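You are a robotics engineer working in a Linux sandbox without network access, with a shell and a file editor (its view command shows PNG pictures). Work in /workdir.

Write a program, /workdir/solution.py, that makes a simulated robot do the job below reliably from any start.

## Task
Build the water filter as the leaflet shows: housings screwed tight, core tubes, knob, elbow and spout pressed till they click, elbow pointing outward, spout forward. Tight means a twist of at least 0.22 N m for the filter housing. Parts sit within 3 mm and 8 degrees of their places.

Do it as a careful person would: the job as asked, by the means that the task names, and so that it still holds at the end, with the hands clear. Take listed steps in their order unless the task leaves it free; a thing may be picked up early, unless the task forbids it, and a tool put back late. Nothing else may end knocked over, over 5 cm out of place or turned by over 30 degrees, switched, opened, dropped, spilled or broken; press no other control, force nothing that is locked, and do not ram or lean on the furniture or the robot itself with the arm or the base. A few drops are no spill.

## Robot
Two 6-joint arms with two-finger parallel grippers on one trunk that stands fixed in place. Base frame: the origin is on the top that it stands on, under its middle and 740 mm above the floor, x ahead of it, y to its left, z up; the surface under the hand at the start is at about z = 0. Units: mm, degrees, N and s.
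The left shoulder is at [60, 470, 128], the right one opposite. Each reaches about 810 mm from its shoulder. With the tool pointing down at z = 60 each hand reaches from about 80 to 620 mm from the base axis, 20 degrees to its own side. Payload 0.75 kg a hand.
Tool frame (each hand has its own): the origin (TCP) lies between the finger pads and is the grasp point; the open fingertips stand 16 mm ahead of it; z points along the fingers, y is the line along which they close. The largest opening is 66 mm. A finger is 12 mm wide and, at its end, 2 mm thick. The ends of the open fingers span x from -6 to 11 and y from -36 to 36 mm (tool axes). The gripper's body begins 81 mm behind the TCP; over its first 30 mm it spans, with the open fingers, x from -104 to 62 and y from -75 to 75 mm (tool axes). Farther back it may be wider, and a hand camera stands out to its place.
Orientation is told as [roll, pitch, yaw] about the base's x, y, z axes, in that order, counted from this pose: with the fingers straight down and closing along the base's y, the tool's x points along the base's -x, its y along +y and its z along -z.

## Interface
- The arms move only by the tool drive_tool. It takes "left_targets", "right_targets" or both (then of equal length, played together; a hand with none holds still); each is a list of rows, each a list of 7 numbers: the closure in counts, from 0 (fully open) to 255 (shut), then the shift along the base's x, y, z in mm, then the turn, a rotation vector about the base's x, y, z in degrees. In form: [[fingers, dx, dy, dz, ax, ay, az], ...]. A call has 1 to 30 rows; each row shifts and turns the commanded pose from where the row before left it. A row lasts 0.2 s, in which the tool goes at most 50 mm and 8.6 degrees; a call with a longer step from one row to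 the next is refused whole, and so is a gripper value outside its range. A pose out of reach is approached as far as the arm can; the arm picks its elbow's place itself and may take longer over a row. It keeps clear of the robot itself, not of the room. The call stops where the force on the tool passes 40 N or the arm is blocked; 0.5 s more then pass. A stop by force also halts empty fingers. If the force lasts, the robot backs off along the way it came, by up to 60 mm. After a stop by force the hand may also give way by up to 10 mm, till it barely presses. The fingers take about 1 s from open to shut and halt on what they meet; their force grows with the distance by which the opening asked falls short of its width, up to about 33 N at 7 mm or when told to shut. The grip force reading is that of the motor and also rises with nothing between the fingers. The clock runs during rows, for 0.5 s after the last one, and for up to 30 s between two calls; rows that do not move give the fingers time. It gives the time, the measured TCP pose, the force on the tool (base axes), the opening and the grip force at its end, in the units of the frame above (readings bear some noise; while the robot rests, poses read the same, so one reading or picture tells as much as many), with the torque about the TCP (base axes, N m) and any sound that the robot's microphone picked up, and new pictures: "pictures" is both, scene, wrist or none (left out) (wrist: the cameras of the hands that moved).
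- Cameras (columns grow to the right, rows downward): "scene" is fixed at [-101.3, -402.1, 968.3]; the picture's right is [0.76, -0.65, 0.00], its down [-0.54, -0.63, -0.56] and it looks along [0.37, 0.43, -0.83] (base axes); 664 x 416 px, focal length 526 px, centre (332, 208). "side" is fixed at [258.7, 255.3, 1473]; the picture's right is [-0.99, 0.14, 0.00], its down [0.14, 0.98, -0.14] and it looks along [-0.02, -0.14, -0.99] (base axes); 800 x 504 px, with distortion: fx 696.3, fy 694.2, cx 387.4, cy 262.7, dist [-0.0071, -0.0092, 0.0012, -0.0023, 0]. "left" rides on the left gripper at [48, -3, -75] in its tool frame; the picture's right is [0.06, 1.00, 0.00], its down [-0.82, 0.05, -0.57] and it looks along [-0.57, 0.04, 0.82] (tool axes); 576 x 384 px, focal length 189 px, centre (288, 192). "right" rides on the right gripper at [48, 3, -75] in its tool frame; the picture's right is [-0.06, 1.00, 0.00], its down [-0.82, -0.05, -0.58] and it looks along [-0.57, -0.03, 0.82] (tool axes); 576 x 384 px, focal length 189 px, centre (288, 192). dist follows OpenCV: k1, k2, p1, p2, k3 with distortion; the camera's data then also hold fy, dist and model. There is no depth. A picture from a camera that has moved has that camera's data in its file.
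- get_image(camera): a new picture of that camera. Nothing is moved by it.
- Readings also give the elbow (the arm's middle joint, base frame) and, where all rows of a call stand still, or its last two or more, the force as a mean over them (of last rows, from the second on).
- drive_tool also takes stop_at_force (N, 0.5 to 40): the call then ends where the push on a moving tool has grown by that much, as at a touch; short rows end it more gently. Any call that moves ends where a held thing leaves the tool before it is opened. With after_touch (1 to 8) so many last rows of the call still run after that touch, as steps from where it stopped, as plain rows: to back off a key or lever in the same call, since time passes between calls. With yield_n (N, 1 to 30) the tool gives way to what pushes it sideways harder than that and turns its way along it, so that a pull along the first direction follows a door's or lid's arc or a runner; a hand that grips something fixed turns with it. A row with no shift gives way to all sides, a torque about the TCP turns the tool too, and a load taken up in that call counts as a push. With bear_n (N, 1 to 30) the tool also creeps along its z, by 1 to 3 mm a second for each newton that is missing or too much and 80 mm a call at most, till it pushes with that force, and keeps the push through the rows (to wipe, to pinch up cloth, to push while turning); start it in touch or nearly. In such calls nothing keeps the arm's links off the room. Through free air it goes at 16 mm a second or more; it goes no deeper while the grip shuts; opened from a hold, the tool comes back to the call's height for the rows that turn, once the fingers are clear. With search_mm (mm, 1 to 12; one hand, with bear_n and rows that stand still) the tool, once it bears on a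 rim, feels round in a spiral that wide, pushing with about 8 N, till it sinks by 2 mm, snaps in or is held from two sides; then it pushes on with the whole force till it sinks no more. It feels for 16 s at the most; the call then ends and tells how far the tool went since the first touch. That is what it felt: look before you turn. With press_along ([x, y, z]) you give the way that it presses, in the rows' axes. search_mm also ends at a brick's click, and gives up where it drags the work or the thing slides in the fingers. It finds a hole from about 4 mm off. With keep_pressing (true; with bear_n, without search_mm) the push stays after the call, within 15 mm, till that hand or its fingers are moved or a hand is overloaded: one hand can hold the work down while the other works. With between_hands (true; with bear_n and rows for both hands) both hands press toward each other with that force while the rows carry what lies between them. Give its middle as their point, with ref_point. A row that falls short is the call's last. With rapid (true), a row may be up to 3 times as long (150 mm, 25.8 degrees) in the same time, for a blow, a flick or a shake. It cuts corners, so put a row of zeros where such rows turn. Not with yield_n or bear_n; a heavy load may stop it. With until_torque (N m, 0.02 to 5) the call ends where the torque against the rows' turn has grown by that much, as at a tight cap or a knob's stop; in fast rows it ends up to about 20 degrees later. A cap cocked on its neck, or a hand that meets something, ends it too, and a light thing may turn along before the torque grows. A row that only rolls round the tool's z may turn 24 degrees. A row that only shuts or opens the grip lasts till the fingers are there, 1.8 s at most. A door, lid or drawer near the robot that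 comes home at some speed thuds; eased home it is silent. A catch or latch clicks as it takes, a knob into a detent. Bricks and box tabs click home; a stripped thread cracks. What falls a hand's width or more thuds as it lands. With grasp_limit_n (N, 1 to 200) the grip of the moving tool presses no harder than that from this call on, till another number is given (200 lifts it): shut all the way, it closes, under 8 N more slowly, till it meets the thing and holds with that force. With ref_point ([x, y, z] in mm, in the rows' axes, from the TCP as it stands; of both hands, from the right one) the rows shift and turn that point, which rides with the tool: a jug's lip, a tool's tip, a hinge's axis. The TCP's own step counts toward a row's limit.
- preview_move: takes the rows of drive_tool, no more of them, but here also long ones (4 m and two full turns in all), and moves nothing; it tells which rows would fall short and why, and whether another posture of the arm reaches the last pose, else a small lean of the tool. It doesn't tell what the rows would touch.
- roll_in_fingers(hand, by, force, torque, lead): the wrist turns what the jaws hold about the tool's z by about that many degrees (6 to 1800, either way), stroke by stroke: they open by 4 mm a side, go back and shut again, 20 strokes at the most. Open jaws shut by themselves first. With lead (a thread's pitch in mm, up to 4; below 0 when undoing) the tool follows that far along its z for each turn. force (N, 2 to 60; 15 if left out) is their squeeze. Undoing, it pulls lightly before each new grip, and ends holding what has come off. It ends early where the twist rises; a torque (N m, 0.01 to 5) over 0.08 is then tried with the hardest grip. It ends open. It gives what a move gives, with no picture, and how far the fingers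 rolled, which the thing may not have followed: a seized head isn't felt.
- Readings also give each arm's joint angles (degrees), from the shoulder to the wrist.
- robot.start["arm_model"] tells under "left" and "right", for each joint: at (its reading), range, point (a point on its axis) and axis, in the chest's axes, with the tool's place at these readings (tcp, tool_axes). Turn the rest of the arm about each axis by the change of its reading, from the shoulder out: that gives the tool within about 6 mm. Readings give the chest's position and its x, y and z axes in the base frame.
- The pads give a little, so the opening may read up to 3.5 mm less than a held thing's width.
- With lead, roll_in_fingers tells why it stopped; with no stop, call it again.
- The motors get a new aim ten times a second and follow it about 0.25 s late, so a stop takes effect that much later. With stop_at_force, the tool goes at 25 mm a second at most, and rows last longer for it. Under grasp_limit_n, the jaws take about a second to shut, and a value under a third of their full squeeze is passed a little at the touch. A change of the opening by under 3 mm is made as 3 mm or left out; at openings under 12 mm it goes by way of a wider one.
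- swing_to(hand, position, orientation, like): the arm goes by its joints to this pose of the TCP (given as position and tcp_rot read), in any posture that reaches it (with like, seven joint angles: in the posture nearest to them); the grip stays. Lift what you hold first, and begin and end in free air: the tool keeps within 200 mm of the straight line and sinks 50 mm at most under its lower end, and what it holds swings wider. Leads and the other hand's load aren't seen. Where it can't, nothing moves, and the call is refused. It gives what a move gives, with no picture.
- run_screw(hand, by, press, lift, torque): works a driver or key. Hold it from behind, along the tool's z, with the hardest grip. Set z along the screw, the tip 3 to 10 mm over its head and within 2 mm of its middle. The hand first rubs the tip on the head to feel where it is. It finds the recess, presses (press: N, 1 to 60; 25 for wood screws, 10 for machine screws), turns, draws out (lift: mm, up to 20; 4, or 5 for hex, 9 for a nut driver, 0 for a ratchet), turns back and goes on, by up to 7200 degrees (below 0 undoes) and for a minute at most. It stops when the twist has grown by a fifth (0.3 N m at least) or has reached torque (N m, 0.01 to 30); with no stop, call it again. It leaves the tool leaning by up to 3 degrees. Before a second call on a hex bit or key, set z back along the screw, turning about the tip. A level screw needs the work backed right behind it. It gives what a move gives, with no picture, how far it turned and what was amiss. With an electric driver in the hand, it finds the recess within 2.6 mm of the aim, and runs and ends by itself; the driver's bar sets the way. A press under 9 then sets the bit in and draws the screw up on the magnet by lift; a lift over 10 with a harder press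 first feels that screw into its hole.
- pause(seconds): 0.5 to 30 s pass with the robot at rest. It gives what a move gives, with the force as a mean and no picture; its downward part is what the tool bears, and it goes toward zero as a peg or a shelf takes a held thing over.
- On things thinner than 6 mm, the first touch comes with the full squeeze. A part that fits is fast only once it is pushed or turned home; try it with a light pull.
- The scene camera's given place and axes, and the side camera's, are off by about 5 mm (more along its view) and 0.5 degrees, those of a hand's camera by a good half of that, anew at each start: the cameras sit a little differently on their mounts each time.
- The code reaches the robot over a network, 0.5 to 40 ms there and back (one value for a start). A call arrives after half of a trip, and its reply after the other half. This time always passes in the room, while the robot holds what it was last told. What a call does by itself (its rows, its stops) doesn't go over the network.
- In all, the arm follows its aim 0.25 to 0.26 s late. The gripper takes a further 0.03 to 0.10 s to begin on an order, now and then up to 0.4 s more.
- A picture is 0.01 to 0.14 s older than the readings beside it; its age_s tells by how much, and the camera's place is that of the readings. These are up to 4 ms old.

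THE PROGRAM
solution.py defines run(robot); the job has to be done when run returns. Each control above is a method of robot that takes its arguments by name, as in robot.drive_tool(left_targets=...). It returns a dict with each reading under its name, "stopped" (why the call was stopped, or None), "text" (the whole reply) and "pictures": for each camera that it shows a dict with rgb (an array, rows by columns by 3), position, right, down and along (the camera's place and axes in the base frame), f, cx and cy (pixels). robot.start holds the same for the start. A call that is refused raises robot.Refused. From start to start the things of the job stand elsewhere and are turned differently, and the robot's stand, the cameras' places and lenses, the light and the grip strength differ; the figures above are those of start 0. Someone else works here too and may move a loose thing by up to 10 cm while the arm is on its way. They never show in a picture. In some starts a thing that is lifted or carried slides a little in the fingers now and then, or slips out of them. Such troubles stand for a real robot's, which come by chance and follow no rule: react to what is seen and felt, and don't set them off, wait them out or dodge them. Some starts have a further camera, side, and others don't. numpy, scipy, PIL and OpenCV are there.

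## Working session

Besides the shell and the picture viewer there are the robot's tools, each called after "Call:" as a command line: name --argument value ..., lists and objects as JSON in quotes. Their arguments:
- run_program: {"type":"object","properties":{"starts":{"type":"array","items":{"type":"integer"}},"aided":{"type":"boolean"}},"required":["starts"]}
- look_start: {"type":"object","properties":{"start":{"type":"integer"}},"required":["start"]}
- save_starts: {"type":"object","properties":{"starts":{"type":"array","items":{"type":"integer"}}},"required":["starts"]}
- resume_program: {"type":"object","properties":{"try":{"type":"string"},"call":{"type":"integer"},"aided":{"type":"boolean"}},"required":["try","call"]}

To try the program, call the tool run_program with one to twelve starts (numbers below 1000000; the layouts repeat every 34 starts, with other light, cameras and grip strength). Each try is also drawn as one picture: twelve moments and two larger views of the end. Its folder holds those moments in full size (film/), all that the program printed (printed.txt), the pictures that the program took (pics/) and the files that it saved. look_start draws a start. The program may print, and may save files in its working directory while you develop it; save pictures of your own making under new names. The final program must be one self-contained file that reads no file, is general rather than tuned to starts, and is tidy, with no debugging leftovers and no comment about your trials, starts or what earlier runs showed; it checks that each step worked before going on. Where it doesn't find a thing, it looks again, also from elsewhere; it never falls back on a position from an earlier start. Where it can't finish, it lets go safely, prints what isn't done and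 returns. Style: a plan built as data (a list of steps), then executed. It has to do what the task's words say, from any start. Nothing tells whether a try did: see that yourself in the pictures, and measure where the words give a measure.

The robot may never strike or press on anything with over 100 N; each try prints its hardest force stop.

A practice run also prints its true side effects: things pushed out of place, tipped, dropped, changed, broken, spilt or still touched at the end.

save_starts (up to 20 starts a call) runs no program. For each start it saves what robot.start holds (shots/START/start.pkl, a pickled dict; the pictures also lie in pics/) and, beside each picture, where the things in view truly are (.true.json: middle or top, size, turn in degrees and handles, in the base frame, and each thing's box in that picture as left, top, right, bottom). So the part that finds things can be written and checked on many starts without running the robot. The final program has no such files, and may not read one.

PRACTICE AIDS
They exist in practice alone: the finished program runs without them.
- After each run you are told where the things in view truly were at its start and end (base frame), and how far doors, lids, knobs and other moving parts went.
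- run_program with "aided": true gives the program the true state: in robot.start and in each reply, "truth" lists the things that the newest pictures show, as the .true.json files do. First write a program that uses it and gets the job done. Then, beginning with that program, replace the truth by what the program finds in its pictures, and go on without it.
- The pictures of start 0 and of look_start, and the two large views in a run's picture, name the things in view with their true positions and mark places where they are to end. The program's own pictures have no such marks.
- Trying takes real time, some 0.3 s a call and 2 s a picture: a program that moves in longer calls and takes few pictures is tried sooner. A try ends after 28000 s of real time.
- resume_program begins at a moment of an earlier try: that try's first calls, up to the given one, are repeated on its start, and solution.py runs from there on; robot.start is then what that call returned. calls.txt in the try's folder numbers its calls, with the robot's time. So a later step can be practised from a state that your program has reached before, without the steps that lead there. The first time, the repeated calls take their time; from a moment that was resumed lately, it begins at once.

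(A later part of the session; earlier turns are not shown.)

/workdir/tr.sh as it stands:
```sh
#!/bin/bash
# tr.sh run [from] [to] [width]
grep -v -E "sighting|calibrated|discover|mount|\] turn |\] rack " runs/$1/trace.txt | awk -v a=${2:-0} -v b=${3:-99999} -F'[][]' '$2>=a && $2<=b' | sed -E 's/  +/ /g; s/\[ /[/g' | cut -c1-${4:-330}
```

```bash
cd /workdir && awk -F'[][]' '$2>=140 && $2<=160' runs/013_start13/trace.txt | sed -E 's/  +/ /g' | cut -c1-200 | head -30;  ./tr.sh 013_start13 495 504 190;  ./tr.sh 013_start13 545 560 190; ./tr.sh 013_start23 78 96 190 | grep -v "settle"
```

```text
[140] settle 2 [ 0.17 -0.84 1.63 -0.01 -0.15 0.24]
[141] enter [ -0.07 0.65 132.36 0.01 0.15 -0.32] [6.3, 12.3, 5.4]
[142] lowered [-0.55 -0.12 45.46 0.03 0.18 -0.32] [2.2, 3.0, 16.7]
[145] base 429 459 [-0.17 0.34 -0.19 -0.29 -0.03 0.02]
[145] FITTED mineral cartridge 0.76 [-0.92 0.07 0.85 0.37 0.36 0.01] [0.76 0.76]
[145] choose sediment top disc left 0.18 11 0 0 [521.39 437.82 2.52] None
[147] confirm disc 0.00 [0. 0. 0. 0. 0. 0.] [0. 0.]
[149] discover disc [(0.79, 599, 475, 6)] [0.79]
[149] choose sediment top disc left 0.18 11 0 0 [599.11 475.23 0.03] None
[150] confirm disc 0.32 [-3.01 1.24 0.73 -0. 0.06 0.03] [0.32 0.32]
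[152] discover disc [(0.78, 599, 475, 6)] [0.78]
[152] choose sediment top disc left 0.18 11 0 0 [599.33 474.6 0.03] None
[153] confirm disc 0.31 [-3.11 2.3 0.54 -0.02 0.04 -0.04] [0.31 0.29]
[155] discover disc [(0.78, 599, 475, 6)] [0.78]
[155] choose sediment top disc left 0.18 11 0 0 [598.99 474.7 -0.02] None
[156] confirm disc 0.34 [-2.76 1.76 0.68 0.01 0.05 0.09] [0.34 0.34]
[158] discover disc [(0.79, 599, 475, 6)] [0.79]
[158] choose sediment top disc left 0.18 11 0 0 [599.2 474.73 -0.01] None
[159] confirm disc 0.33 [-3.27 2.18 0.61 -0.02 0.06 -0.02] [0.33 0.23]
[495] roll 156.00 [0.84 2.65 -2.79 -0.99 -0.18] 30.08 [2.0, -4.1, 11.0] 0.77 54.40
[497] base 225 257 [0.56 0.53 0.47 0.28 -0.71 -0.09]
[497] FITTED sediment housing 0.43 [0.57 -0.4 -2.85 -0.5 -0.13 -0.02] [0.43 0.3 0.28]
[498] base 316 341 [-0.69 0.02 1.19 0.2 -0.55 -0.14]
[498] FITTED sediment housing 0.47 [0.21 -0.85 -1.89 -0.14 -0.14 0.04] [0.45 0.47 0.37]
[498] choose carbon housing right 7.87 92 -60 12 [306.08 -315.77 29.65] [0. 0. 1. 225. -330. 0.]
[500] TROUBLE carbon housing out of reach
[502] choose carbon housing right 7.87 92 -60 12 [306.08 -315.77 29.65] [0. 0. 1. 225. -330. 0.]
[503] confirm housing 0.55 [-0.75 -0.64 -1.1 -0.05 0.11 1.23] [0.55 0.46]
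[504] TROUBLE carbon housing out of reach
[546] choose inlet strainer right 3.52 13 0 6 [468.59 -313.15 -0.31] [0. 0. 1. 360. -45. 0.]
[547] confirm strainer 0.30 [2.74 -2.82 0.03 -0. 0.01 -0. ] [0.3 0.3]
[549] choose inlet strainer right 3.52 13 0 6 [467.29 -313.12 -0.4 ] [0. 0. 1. 360. -45. 0.]
[550] confirm strainer 0.28 [-2.81 -3.68 0.01 0. -0.02 0. ] [0.28 0.2 ]
[552] choose inlet strainer right 3.44 13 0 3 [448.67 -315.29 -0.31] [0. 0. 1. 360. -45. 0.]
[553] confirm strainer 0.63 [-0.82 1.42 -0.76 0.01 -0.04 0.03] [0.63 0.63]
[554] confirm strainer 0.67 [0.3 1.24 -0.41 -0.03 -0.01 -0.01] [0.67 0.67]
[554] settle 0 [13.84 1.24 5.93 -0.49 -1.5 0.64]
[555] settle 1 [21.23 2.75 6.31 -0.97 -1.45 -0.98]
[556] settle 2 [24.69 4.2 6.57 -0.06 -2.38 -1.24]
[557] TOLD stopped in row 2 (right hand): the force on the tool passed its limit at 40 N (the readings are from after the stop); the commanded pose is now the measured one
[557] TROUBLE inlet strainer stopped in row 2 (right hand): the force on the tool passed its limit at 40 N (the readings are from after the stop); the commanded pose is now the measured one
[558] TOLD stopped in row 2 (right hand): the force on the tool passed its limit at 52 N (the readings are from after the stop); the commanded pose is now the measured one
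[558] Traceback (most recent call last):
[78] base 400 467 [0.07 0.48 -0.09 0.1 0. -0.07]
[78] FITTED mineral seal ring 0.43 [-2.66 -0.44 9.84 -0.99 -0.53 -0.15] [0.34 0.31 0.35 0.43]
[78] choose sediment core tube left 0.02 66 0 3 [256.16 241.28 9.34] None
[79] confirm tube 0.33 [-4.41 1.34 0.01 0.03 -0.04 -0.07] [0.33 0.04]
[81] choose sediment core tube left 0.02 66 0 3 [252.98 241.34 8.23] None
[82] confirm tube 0.64 [-1.66 1.18 -0.89 0.13 -0.2 0.52] [0.64 0.57]
[83] confirm tube 0.73 [0.18 -0.72 -0.51 0.04 -0.14 0.22] [0.73 0.73]
[85] gripped 8.50 33.20 [1.2 -0.82 1.8 -0.18 0.11 0.23]
[86] held tube 8.50 22 49 [0.24 -0.21 -0.01 -0.11 -0.13 -0. ] 30 57 [3.19 0.07 -1.72 -0.31 0.96 -0. ]
[87] held tube 8.50 32 53 [-0.1 0.13 0.02 -0.06 0. -0. ] 34 61 [-0.98 0.11 1.88 -0.17 3.24 -0. ]
[87] base 228 313 [1.6 -0.42 1.39 0.25 0.73 0.07]
[90] TOLD heard: snap
[90] enter [-0.53 0.93 28.34 0.79 -0.01 0.13] [2.6, -15.0, 16.3]
[91] lowered [0.3 -0.69 28.21 -0.21 -0.1 0.18] [4.1, -31.0, 1.3]
[94] base 289 356 [-0.6 0.22 1.39 0.24 0.57 0.34]
[94] FITTED sediment core tube 0.26 [-0.32 0.2 -0.76 -0.38 0.55 0.02] [0.26 0.23]
[94] choose carbon core tube left 0.00 66 0 1 [145.32 246.12 9.31] None
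[95] TROUBLE carbon core tube out of reach
[96] Traceback (most recent call last):
```

```bash
cd /workdir && ls && wc -l src/*.py && cat src/head.py src/kin.py
```

```text
V0.pkl
V1.pkl
VS.pkl
base0.py
base1.py
build.py
built
cal0.pkl
cal0.py
cal1.py
fing2.py
lab.py
meas1.py
meas2.py
mont.py
old
pics
rp.py
runs
sh.py
shots
solution.py
src
start0
t1.py
t10.py
t11.py
t12.py
t13.py
t14.py
t15.py
t2.py
t3.py
t4.py
t5.py
t6.py
t7.py
t8.py
t9.py
tr.sh
truth.py
v
x1.py
x2.py
x3.py
   215 src/arm.py
    35 src/dev.py
    39 src/dev0.py
    51 src/dv.py
   187 src/find.py
     8 src/head.py
   388 src/job.py
   130 src/kin.py
   121 src/parts.py
   227 src/place.py
   194 src/plan.py
   165 src/shapes.py
    93 src/sight.py
    34 src/steps.py
   185 src/view.py
  2072 total
"""Builds the water filter with two arms, guided by the hand cameras."""
import copy
import itertools
from dataclasses import dataclass, field

import cv2
import numpy as np
from scipy.spatial.transform import Rotation

# ---------------------------------------------------------------- geometry (mm and degrees)

HANDS = ("left", "right")
EX, EY, EZ = np.eye(3)
TOOL_DOWN = np.diag([-1.0, 1.0, -1.0])


def unit(v):
    v = np.asarray(v, float)
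    return v / max(np.linalg.norm(v), 1e-12)


def rot(vector):
    """Rotation matrix of a rotation vector in radians."""
    x, y, z = vector
    angle = np.sqrt(x * x + y * y + z * z)
    if angle < 1e-12:
        return np.eye(3)
    k = np.array([[0, -z, y], [z, 0, -x], [-y, x, 0]]) / angle
    return np.eye(3) + np.sin(angle) * k + (1 - np.cos(angle)) * (k @ k)


def turn(axis, degrees):
    return rot(unit(axis) * np.radians(degrees))


def rotvec(matrix):
    return Rotation.from_matrix(matrix).as_rotvec()


def pose(R=np.eye(3), p=(0, 0, 0)):
    T = np.eye(4)
    T[:3, :3], T[:3, 3] = R, p
    return T


def at(x, y, z=0.0):
    return pose(p=(x, y, z))


def spun(degrees):
    return pose(turn(EZ, degrees))


def inv(T):
    return pose(T[:3, :3].T, -T[:3, :3].T @ T[:3, 3])


def apply(T, points):
    return np.asarray(points, float) @ T[:3, :3].T + T[:3, 3]


def wrap(degrees):
    return (degrees + 180.0) % 360.0 - 180.0


def angle(a, b):
    return np.degrees(np.arccos(np.clip(unit(a) @ unit(b), -1, 1)))


def heading(v):
    return np.degrees(np.arctan2(v[1], v[0]))


def nudged(T, x, about=(0, 0, 0)):
    """T shifted by x[:3] and turned by x[3:] (base axes) about one of its own points."""
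    R, point = rot(np.radians(x[3:])), apply(T, about)
    return pose(R @ T[:3, :3], R @ (T[:3, 3] - point) + point + x[:3])


def difference(A, B, about=(0, 0, 0)):
    """The nudge that takes B to A."""
    return np.r_[apply(A, about) - apply(B, about), np.degrees(rotvec(A[:3, :3] @ B[:3, :3].T))]


def hand_pose(p, azimuth=0.0, tilt=0.0, spin=0.0):
    """A tool pose: fingers down, then leant by tilt so that they point toward the azimuth."""
    return pose(turn(EZ, azimuth) @ turn(EY, -tilt) @ TOOL_DOWN @ turn(EZ, spin), p)


class Kinematics:
    """Closed-form model of one arm. Joint angles are in degrees, with the right arm's signs."""

    def __init__(self, start, hand):
        model = start["arm_model"][hand]
        points = np.array(model["point"], float)
        self.sign = np.array([1, 1, 1, 1, 1, 1.0]) if hand == "right" else np.array([-1, 1, 1, -1, 1, -1.0])
        self.shoulder = points[1] + np.round(start["chest position"])
        self.upper = np.linalg.norm(points[3] - points[1])
        self.fore = np.linalg.norm(points[5] - points[3])
        self.hand = np.linalg.norm(np.array(model["tcp"]) - points[5])
        up, angles = points[3] - points[1], model["at"]
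        self.crank = np.degrees(np.arctan2(up @ turn(EZ, angles[0] * self.sign[0]) @ EX, up[2])) - angles[1]
        self.limits = np.sort(np.delete(np.array(model["range"], float), 2, 0) * self.sign[:, None], axis=1)

    def chain(self, q):
        """Tool pose, and a point on each joint's axis with that axis."""
        yaw = turn(EZ, q[0])
        elbow = self.shoulder + yaw @ turn(EY, q[1] + self.crank) @ EZ * self.upper
        fore = yaw @ turn(EY, q[1] + q[2]) @ turn(EZ, q[3])
        wrist = elbow + fore[:, 2] * self.fore
        R = fore @ turn(EY, q[4]) @ turn(EZ, q[5])
        points = np.array([self.shoulder, self.shoulder, elbow, wrist, wrist, wrist])
        axes = np.array([EZ, yaw[:, 1], yaw[:, 1], fore[:, 2], fore[:, 1], R[:, 2]])
        return pose(R, wrist + R[:, 2] * self.hand), points, axes

    def forward(self, q):
        return self.chain(q)[0]

    def jacobian(self, q):
        """Tool motion (mm and radians) for each radian of each joint."""
        T, points, axes = self.chain(q)
        return np.vstack([np.cross(axes, T[:3, 3] - points).T, axes.T])

    def inverse(self, T):
        """Elbow-up joint angles for one or many tool poses; beyond the arm's length, those of a straight arm."""
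        R = T[..., :3, :3]
        d = T[..., :3, 3] - R[..., 2] * self.hand - self.shoulder
        c = np.clip((np.sum(d * d, -1) - self.upper ** 2 - self.fore ** 2) / (2 * self.upper * self.fore), -1, 1)
        bend, yaw = np.arccos(c), np.arctan2(d[..., 1], d[..., 0])
        lean = np.arctan2(np.hypot(d[..., 0], d[..., 1]), d[..., 2])
        lean = lean - np.arctan2(self.fore * np.sin(bend), self.upper + self.fore * c)
        pitch = lean + bend
        z = np.stack([np.sin(pitch) * np.cos(yaw), np.sin(pitch) * np.sin(yaw), np.cos(pitch)], -1)
        y = np.stack([-np.sin(yaw), np.cos(yaw), 0 * yaw], -1)
        W = np.stack([np.cross(y, z), y, z], -2) @ R
        q = np.stack([yaw, lean, bend, np.arctan2(W[..., 1, 2], W[..., 0, 2]), np.arccos(np.clip(W[..., 2, 2], -1, 1)),
                      np.arctan2(W[..., 2, 1], -W[..., 2, 0])], -1)
        return np.degrees(q) + self.crank * np.array([0, -1, 1, 0, 0, 0])
```

```bash
cd /workdir && cat src/shapes.py src/parts.py
```

```text
# ---------------------------------------------------------------- solids and bodies

class Tube:
    """A cylinder along its frame's z, hollow if bore > 0. Colours are relative to the table's."""

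    def __init__(self, radius, z0, z1, colour, bore=0.0, frame=np.eye(4), inside=None, side=None, edges=True):
        self.radius, self.z0, self.z1, self.bore, self.frame, self.edges = radius, z0, z1, bore, frame, edges
        self.colour = np.array(colour, float)
        self.side = self.colour if side is None else np.array(side, float)
        self.inside = 0.3 * self.colour if inside is None else np.array(inside, float)
        self.centre = apply(frame, (0, 0, (z0 + z1) / 2))
        self.reach = np.hypot(radius, (z1 - z0) / 2)
        self.back = inv(frame)

    def cast(self, o, d):
        """Distance, colour and normal where each ray first meets the solid."""
        n = len(d)
        best, colour, normal = np.full(n, np.inf), np.zeros((n, 3)), np.zeros((n, 3))
        a = d[:, 0] ** 2 + d[:, 1] ** 2 + 1e-12
        b = o[0] * d[:, 0] + o[1] * d[:, 1]
        for r, way, tint in ((self.radius, -1, self.side), (self.bore, 1, self.inside)):
            if r > 0:
                root = b * b - a * (o[0] ** 2 + o[1] ** 2 - r * r)
                t = (-b + way * np.sqrt(np.maximum(root, 0))) / a
                z = o[2] + t * d[:, 2]
                hit = (root > 0) & (t > 0) & (z >= self.z0) & (z <= self.z1) & (t < best)
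                best[hit], colour[hit] = t[hit], tint
                normal[hit, :2] = -way * (o[:2] + t[hit, None] * d[hit, :2]) / r
        if not self.z0 <= o[2] <= self.z1:
            z, up = (self.z1, 1) if o[2] > self.z1 else (self.z0, -1)
            t = (z - o[2]) / np.where(np.abs(d[:, 2]) < 1e-9, 1e-9, d[:, 2])
            r = np.hypot(o[0] + t * d[:, 0], o[1] + t * d[:, 1])
            hit = (t > 0) & (r <= self.radius) & (r >= self.bore) & (t < best)
            best[hit], colour[hit], normal[hit] = t[hit], self.colour, (0, 0, up)
        return best, colour, normal

    def outline(self, eye, step):
        """Points on the solid's possible edges as seen from eye, with the edges' directions."""
        points, ways = [], []
        for r in (self.radius, self.bore):
            if r > 0:
                a = np.linspace(0, 2 * np.pi, int(np.clip(2 * np.pi * r / step, 10, 90)), endpoint=False)
                for z in (self.z0, self.z1):
                    points.append(np.c_[r * np.cos(a), r * np.sin(a), np.full(len(a), z)])
                    ways.append(np.c_[-np.sin(a), np.cos(a), 0 * a])
        far, count = np.hypot(eye[0], eye[1]), int(np.clip((self.z1 - self.z0) / step, 0, 50))
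        if far > self.radius and count:
            z = self.z0 + (np.arange(count) + 0.5) / count * (self.z1 - self.z0)
            for way in (-1, 1):
                a = np.arctan2(eye[1], eye[0]) + way * np.arccos(self.radius / far)
                points.append(np.c_[np.full(count, self.radius * np.cos(a)), np.full(count, self.radius * np.sin(a)), z])
                ways.append(np.tile(EZ, (count, 1)))
        return np.vstack(points), np.vstack(ways)

    def gap(self, p):
        """Distance of points from the solid; below zero inside. Only a thin ring counts as hollow."""
        r = np.hypot(p[:, 0], p[:, 1])
        across = np.maximum(r - self.radius, self.bore - r) if self.bore > 4 * (self.z1 - self.z0) else r - self.radius
        out = np.c_[across, np.maximum(self.z0 - p[:, 2], p[:, 2] - self.z1)]
        return np.linalg.norm(np.maximum(out, 0), axis=1) + np.minimum(out.max(1), 0)


class Box:
    """A block between two corners of its frame."""

    def __init__(self, low, high, colour, frame=np.eye(4), edges=True):
        self.low, self.high, self.colour = np.array(low, float), np.array(high, float), np.array(colour, float)
        self.frame, self.back, self.edges = frame, inv(frame), edges
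        self.centre = apply(frame, (self.low + self.high) / 2)
        self.reach = np.linalg.norm(self.high - self.low) / 2

    def cast(self, o, d):
        d = np.where(np.abs(d) < 1e-9, 1e-9, d)
        a, b = (self.low - o) / d, (self.high - o) / d
        near = np.minimum(a, b)
        t, face = near.max(1), near.argmax(1)
        t = np.where((t > 0) & (t <= np.maximum(a, b).min(1)), t, np.inf)
        return t, np.tile(self.colour, (len(d), 1)), -np.eye(3)[face] * np.sign(d)

    def outline(self, eye, step):
        points, ways = [], []
        for axis in range(3):
            count = int(min((self.high[axis] - self.low[axis]) / step, 60))
            for first in (self.low, self.high):
                for second in (self.low, self.high):
                    p = np.tile(first, (count, 1))
                    p[:, axis - 1] = second[axis - 1]
                    p[:, axis] = np.linspace(self.low[axis], self.high[axis], 2 * count + 1)[1::2]
                    points.append(p)
                    ways.append(np.tile(np.eye(3)[axis], (count, 1)))
        return np.vstack(points), np.vstack(ways)

    def gap(self, p):
        out = np.maximum(self.low - p, p - self.high)
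        return np.linalg.norm(np.maximum(out, 0), axis=1) + np.minimum(out.max(1), 0)


def rod(a, b, radius, colour):
    """A solid cylinder from a to b."""
    z = unit(np.subtract(b, a))
    x = unit(np.cross(EY if abs(z[1]) < 0.9 else EX, z))
    return Tube(radius, 0, np.linalg.norm(np.subtract(b, a)), colour, frame=pose(np.c_[x, np.cross(z, x), z], a))


class Body:
    """A rigid thing made of solids, with its pose T in the robot's base frame."""

    def __init__(self, name, solids, T=None):
        self.name, self.solids, self.T = name, solids, T
        self.centre = np.mean([s.centre for s in solids], axis=0)
        self.reach = max(np.linalg.norm(s.centre - self.centre) + s.reach for s in solids)

    def moved(self, T):
        other = copy.copy(self)
        other.T = T
        return other

    def outline(self, eye, step):
        """Edge points and directions in the body's frame, and the solid that each belongs to."""
        eye = apply(inv(self.T), eye)
        points, ways, owner = [], [], []
        for index, solid in enumerate(self.solids):
            if solid.edges:
                near = apply(solid.back, eye)
                p, w = solid.outline(near, step * max(np.linalg.norm(eye - solid.centre), 40))
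                points.append(apply(solid.frame, p))
                ways.append(w @ solid.frame[:3, :3].T)
                owner.append(np.full(len(p), index))
        return np.vstack(points), np.vstack(ways), np.concatenate(owner)

    def gap(self, points, within=1e4):
        """Distance of points from the body; it is exact only where it is less than within."""
        local, least = apply(inv(self.T), points), np.full(len(points), 1e4)
        for solid in self.solids:
            away = local - solid.centre
            near = np.flatnonzero(np.einsum("ij,ij->i", away, away) < (solid.reach + within) ** 2)
            if len(near):
                least[near] = np.minimum(least[near], solid.gap(apply(solid.back, local[near])))
        return least


def cast(bodies, eye, rays):
    """Distance, shaded colour and index of the body that each ray meets first; -1 is the table."""
    depth = np.where(rays[:, 2] < -1e-3, eye[2] / np.maximum(-rays[:, 2], 1e-3), 1e5)
    colour, who = np.ones((len(rays), 3)), np.full(len(rays), -1)

    def grazing(centre, reach, among):
        to = centre - eye
        along = rays[among] @ to
        return among[(to @ to - along ** 2 < reach ** 2) & (along > -reach)]

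    for index, body in enumerate(bodies):
        near = grazing(apply(body.T, body.centre), body.reach, np.arange(len(rays)))
        for solid in body.solids if len(near) else ():
            some = grazing(apply(body.T, solid.centre), solid.reach, near)
            if len(some):
                F = body.T @ solid.frame
                t, tint, normal = solid.cast((eye - F[:3, 3]) @ F[:3, :3], rays[some] @ F[:3, :3])
                hit = np.isfinite(t) & ((t < depth[some]) | (who[some] < 0))
                some = some[hit]
                depth[some], who[some] = t[hit], index
                colour[some] = tint[hit] * (0.64 + 0.36 * np.clip(normal[hit] @ F[2, :3], -0.4, 1))[:, None]
    return depth, colour, who


# ---------------------------------------------------------------- the filter's parts

WHITE, GREY, BLACK, CHROME = (1.44, 1.4, 1.36), (0.84, 0.84, 0.87), (0.3, 0.3, 0.32), (0.7, 0.7, 0.72)
BLUE, GREEN, RED, YELLOW = (0.32, 0.55, 1.05), (0.45, 0.9, 0.57), (1.15, 0.39, 0.36), (1.3, 1.02, 0.34)
ORANGE, WOOD, GLASS = (1.28, 0.58, 0.32), (1.05, 0.8, 0.55), (0.7, 0.81, 0.88)

BASE_TOP, BOSS_TOP, PORT_TOP, PIN_TOP, TUBE_TOP = 29.0, 44.9, 58.0, 39.5, 137.0
BOSSES = {"sediment": (-85.0, 18.3), "carbon": (0.0, 18.3), "mineral": (85.0, 18.3)}
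INLET, OUTLET, PIN = (-142.8, 18.3), (142.8, 18.3), (-142.6, -37.7)
RACK_TOP, RACK_PEG = 8.0, (45.0, 105.0)
RACK_RINGS = [(-42.4, y, 16.0) for y in (-95.0, 0.0, 95.0)]
RACK_TUBES = [(45.0, y, RACK_TOP) for y in (-110.0, -55.0, 0.0)]


def is_shiny(solid):
    return np.array_equal(solid.colour, CHROME)


def base_solids():
    solids = [Box((-163.6, -61.4, 3), (163.6, 61.4, BASE_TOP), WHITE)]
    for x, y in BOSSES.values():
        solids += [Tube(23.25, BASE_TOP, BOSS_TOP, WHITE, 19.45, at(x, y), inside=(0.5,) * 3, side=(1.8, 1.75, 1.7)),
                   Tube(11.1, BASE_TOP, BOSS_TOP, GREY, 5.3, at(x, y), side=(0.45,) * 3),
                   Tube(19.45, BASE_TOP, BASE_TOP + 0.2, BLACK, 0, at(x, y), edges=False)]
    for x, y in (INLET, OUTLET):
        solids += [Tube(13.3, BASE_TOP, PORT_TOP, GREY, 8.4, at(x, y)),
                   Tube(8.4, BASE_TOP, BASE_TOP + 0.2, BLACK, 0, at(x, y), edges=False)]
    for x, colour in ((0.0, BLACK), (85.0, GREEN)):
        solids.append(Box((x - 31.8, -49.6, BASE_TOP), (x + 31.8, -27.8, BASE_TOP + 0.1), colour))
    return solids + [Tube(3, BASE_TOP, PIN_TOP, GREY, 0, at(*PIN), edges=False)]


def rack_solids():
    solids = [Box((-80.3, -139.8, 0), (80.3, 139.8, RACK_TOP), WOOD),
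              Tube(12.7, RACK_TOP, 17, WOOD, 0, at(*RACK_PEG))]
    for x, y, z in RACK_RINGS:
        solids += [Box((x - 33, y + d - 3, RACK_TOP), (x + 33, y + d + 3, z), WOOD) for d in (-12, 12)]
    return solids + [Tube(11.8, RACK_TOP, 26, WOOD, 6.4, at(x, y)) for x, y, _ in RACK_TUBES]


def leaflet_solids():
    return [Box((0, -215, -4), (305, 215, 0), WHITE, pose(turn(EY, -58), (0, 0, 5))),
            Box((10, -215, 0), (170, 215, 4), WHITE, edges=False)]


def cartridge_solids(colour):
    return [Tube(18.3, 0, 70, colour, 5.8)] + [Tube(18.5, z, z + 3.5, GREY, 18.3) for z in (2.5, 64)]


def spout_solids():
    bends = [(0, 0, 18), (0, 0, 98), (4.5, 0, 109), (14, 0, 116), (36.5, 0, 117), (48.5, 0, 107), (50, 0, 96)]
    return [Tube(16.9, 0, 18, CHROME)] + [rod(a, b, 4.7, CHROME) for a, b in zip(bends, bends[1:])]


def lying(length, radius):
    return pose(turn(EY, 90), (-length / 2, 0, radius))


def upturned(length):
    return pose(turn(EX, 180), (0, 0, length))


def spout_lying(side):
    return pose(turn(EY, 97) @ turn(EZ, 90 * side), (-55, 0, 18.5))


@dataclass
class Grip:
    """A pinch across a part's axis. Tilts are those of the fingers from that axis; depth is how far the tips overlap."""
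    height: float
    width: float
    depth: float
    tilts: tuple
    cost: float = 0.0
    aside: float = 0.0


@dataclass
class Kind:
    """A sort of part: its shape about its own z, how it may rest on a top, and how it is held."""
    name: str
    solids: list
    colour: tuple
    rests: list
    grips: list
    round: bool = True
    stands: bool = True
    grasps: object = field(default=None, repr=False)


UPRIGHT = np.eye(4)
STEEP, ACROSS = (0, 10, -10, 20, -20, 30, -30, 40, -40, 50, -50), (30, -30, 45, -45, 60, -60, 75, -75, 90, -90)

KINDS = {kind.name: kind for kind in [
    Kind("ring", [Tube(29, 0, 5, ORANGE, 23.8)], ORANGE, [UPRIGHT], [Grip(3.5, 6, 2.5, STEEP[:3], aside=aside) for aside in (26.4, -26.4)]),
    Kind("tube", [Tube(4.9, 0, 108, GREY)], GREY, [lying(108, 5)],
         [Grip(66, 10, 16, (0, 10, 20, 30)), Grip(70, 10, 3, ACROSS, 3)], stands=False),
    *[Kind(name + " cartridge", cartridge_solids(colour), colour, [UPRIGHT, lying(70, 18.5)],
           [Grip(55, 37, 14, STEEP), Grip(45, 37, 10, ACROSS, 3)])
      for name, colour in (("white", WHITE), ("black", BLACK), ("green", GREEN))],
    Kind("disc", [Tube(21, 0, 3.6, BLUE, 5.4), Tube(11, 3.6, 16, BLUE, 5.4)], BLUE, [UPRIGHT],
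         [Grip(11, 22, 5, STEEP), Grip(12, 22, 4, STEEP, 0.5)]),
    Kind("housing", [Tube(28.2, 0, 16, WHITE, 24), Tube(26.1, 16, 108, GLASS), Tube(28.2, 108, 116, WHITE)], GLASS,
         [lying(116, 28.5), UPRIGHT], [Grip(111, 57, 14, STEEP[:7]), *[Grip(height, 56, 12, ACROSS, 1) for height in (72, 92)]]),
    *[Kind(name, [Tube(7.8, 0, 17.5, colour)], colour, [UPRIGHT, lying(18, 8)],
           [Grip(13, 16, 5, STEEP), Grip(14, 16, 3.5, STEEP, 0.5), Grip(13, 16, 3, ACROSS, 3)])
      for name, colour in (("strainer", YELLOW), ("valve", RED))],
    Kind("knob", [Tube(13.1, 0, 15.5, BLACK)], BLACK, [UPRIGHT], [Grip(10, 26, 6, STEEP), Grip(11, 26, 4.5, STEEP, 0.5)]),
    Kind("elbow", [Tube(17.4, 0, 12.5, WHITE), Tube(10.7, 12.5, 25.2, WHITE), rod((0, 0, 19.6), (33, 0, 19.6), 3.4, WHITE)],
         WHITE, [UPRIGHT], [Grip(8, 35, 5, STEEP), Grip(9, 35, 3.5, STEEP, 0.5)], round=False),
    Kind("spout", spout_solids(), CHROME, [spout_lying(1), spout_lying(-1), UPRIGHT],
         [Grip(85, 9.5, 16, STEEP[:9]), *[Grip(height, 9.5, 8, ACROSS, 2) for height in (45, 60, 75)]], round=False),
]}


class Part(Body):
    def __init__(self, kind, T=None):
        super().__init__(kind.name, kind.solids, T)
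        self.kind, self.seat = kind, None
```

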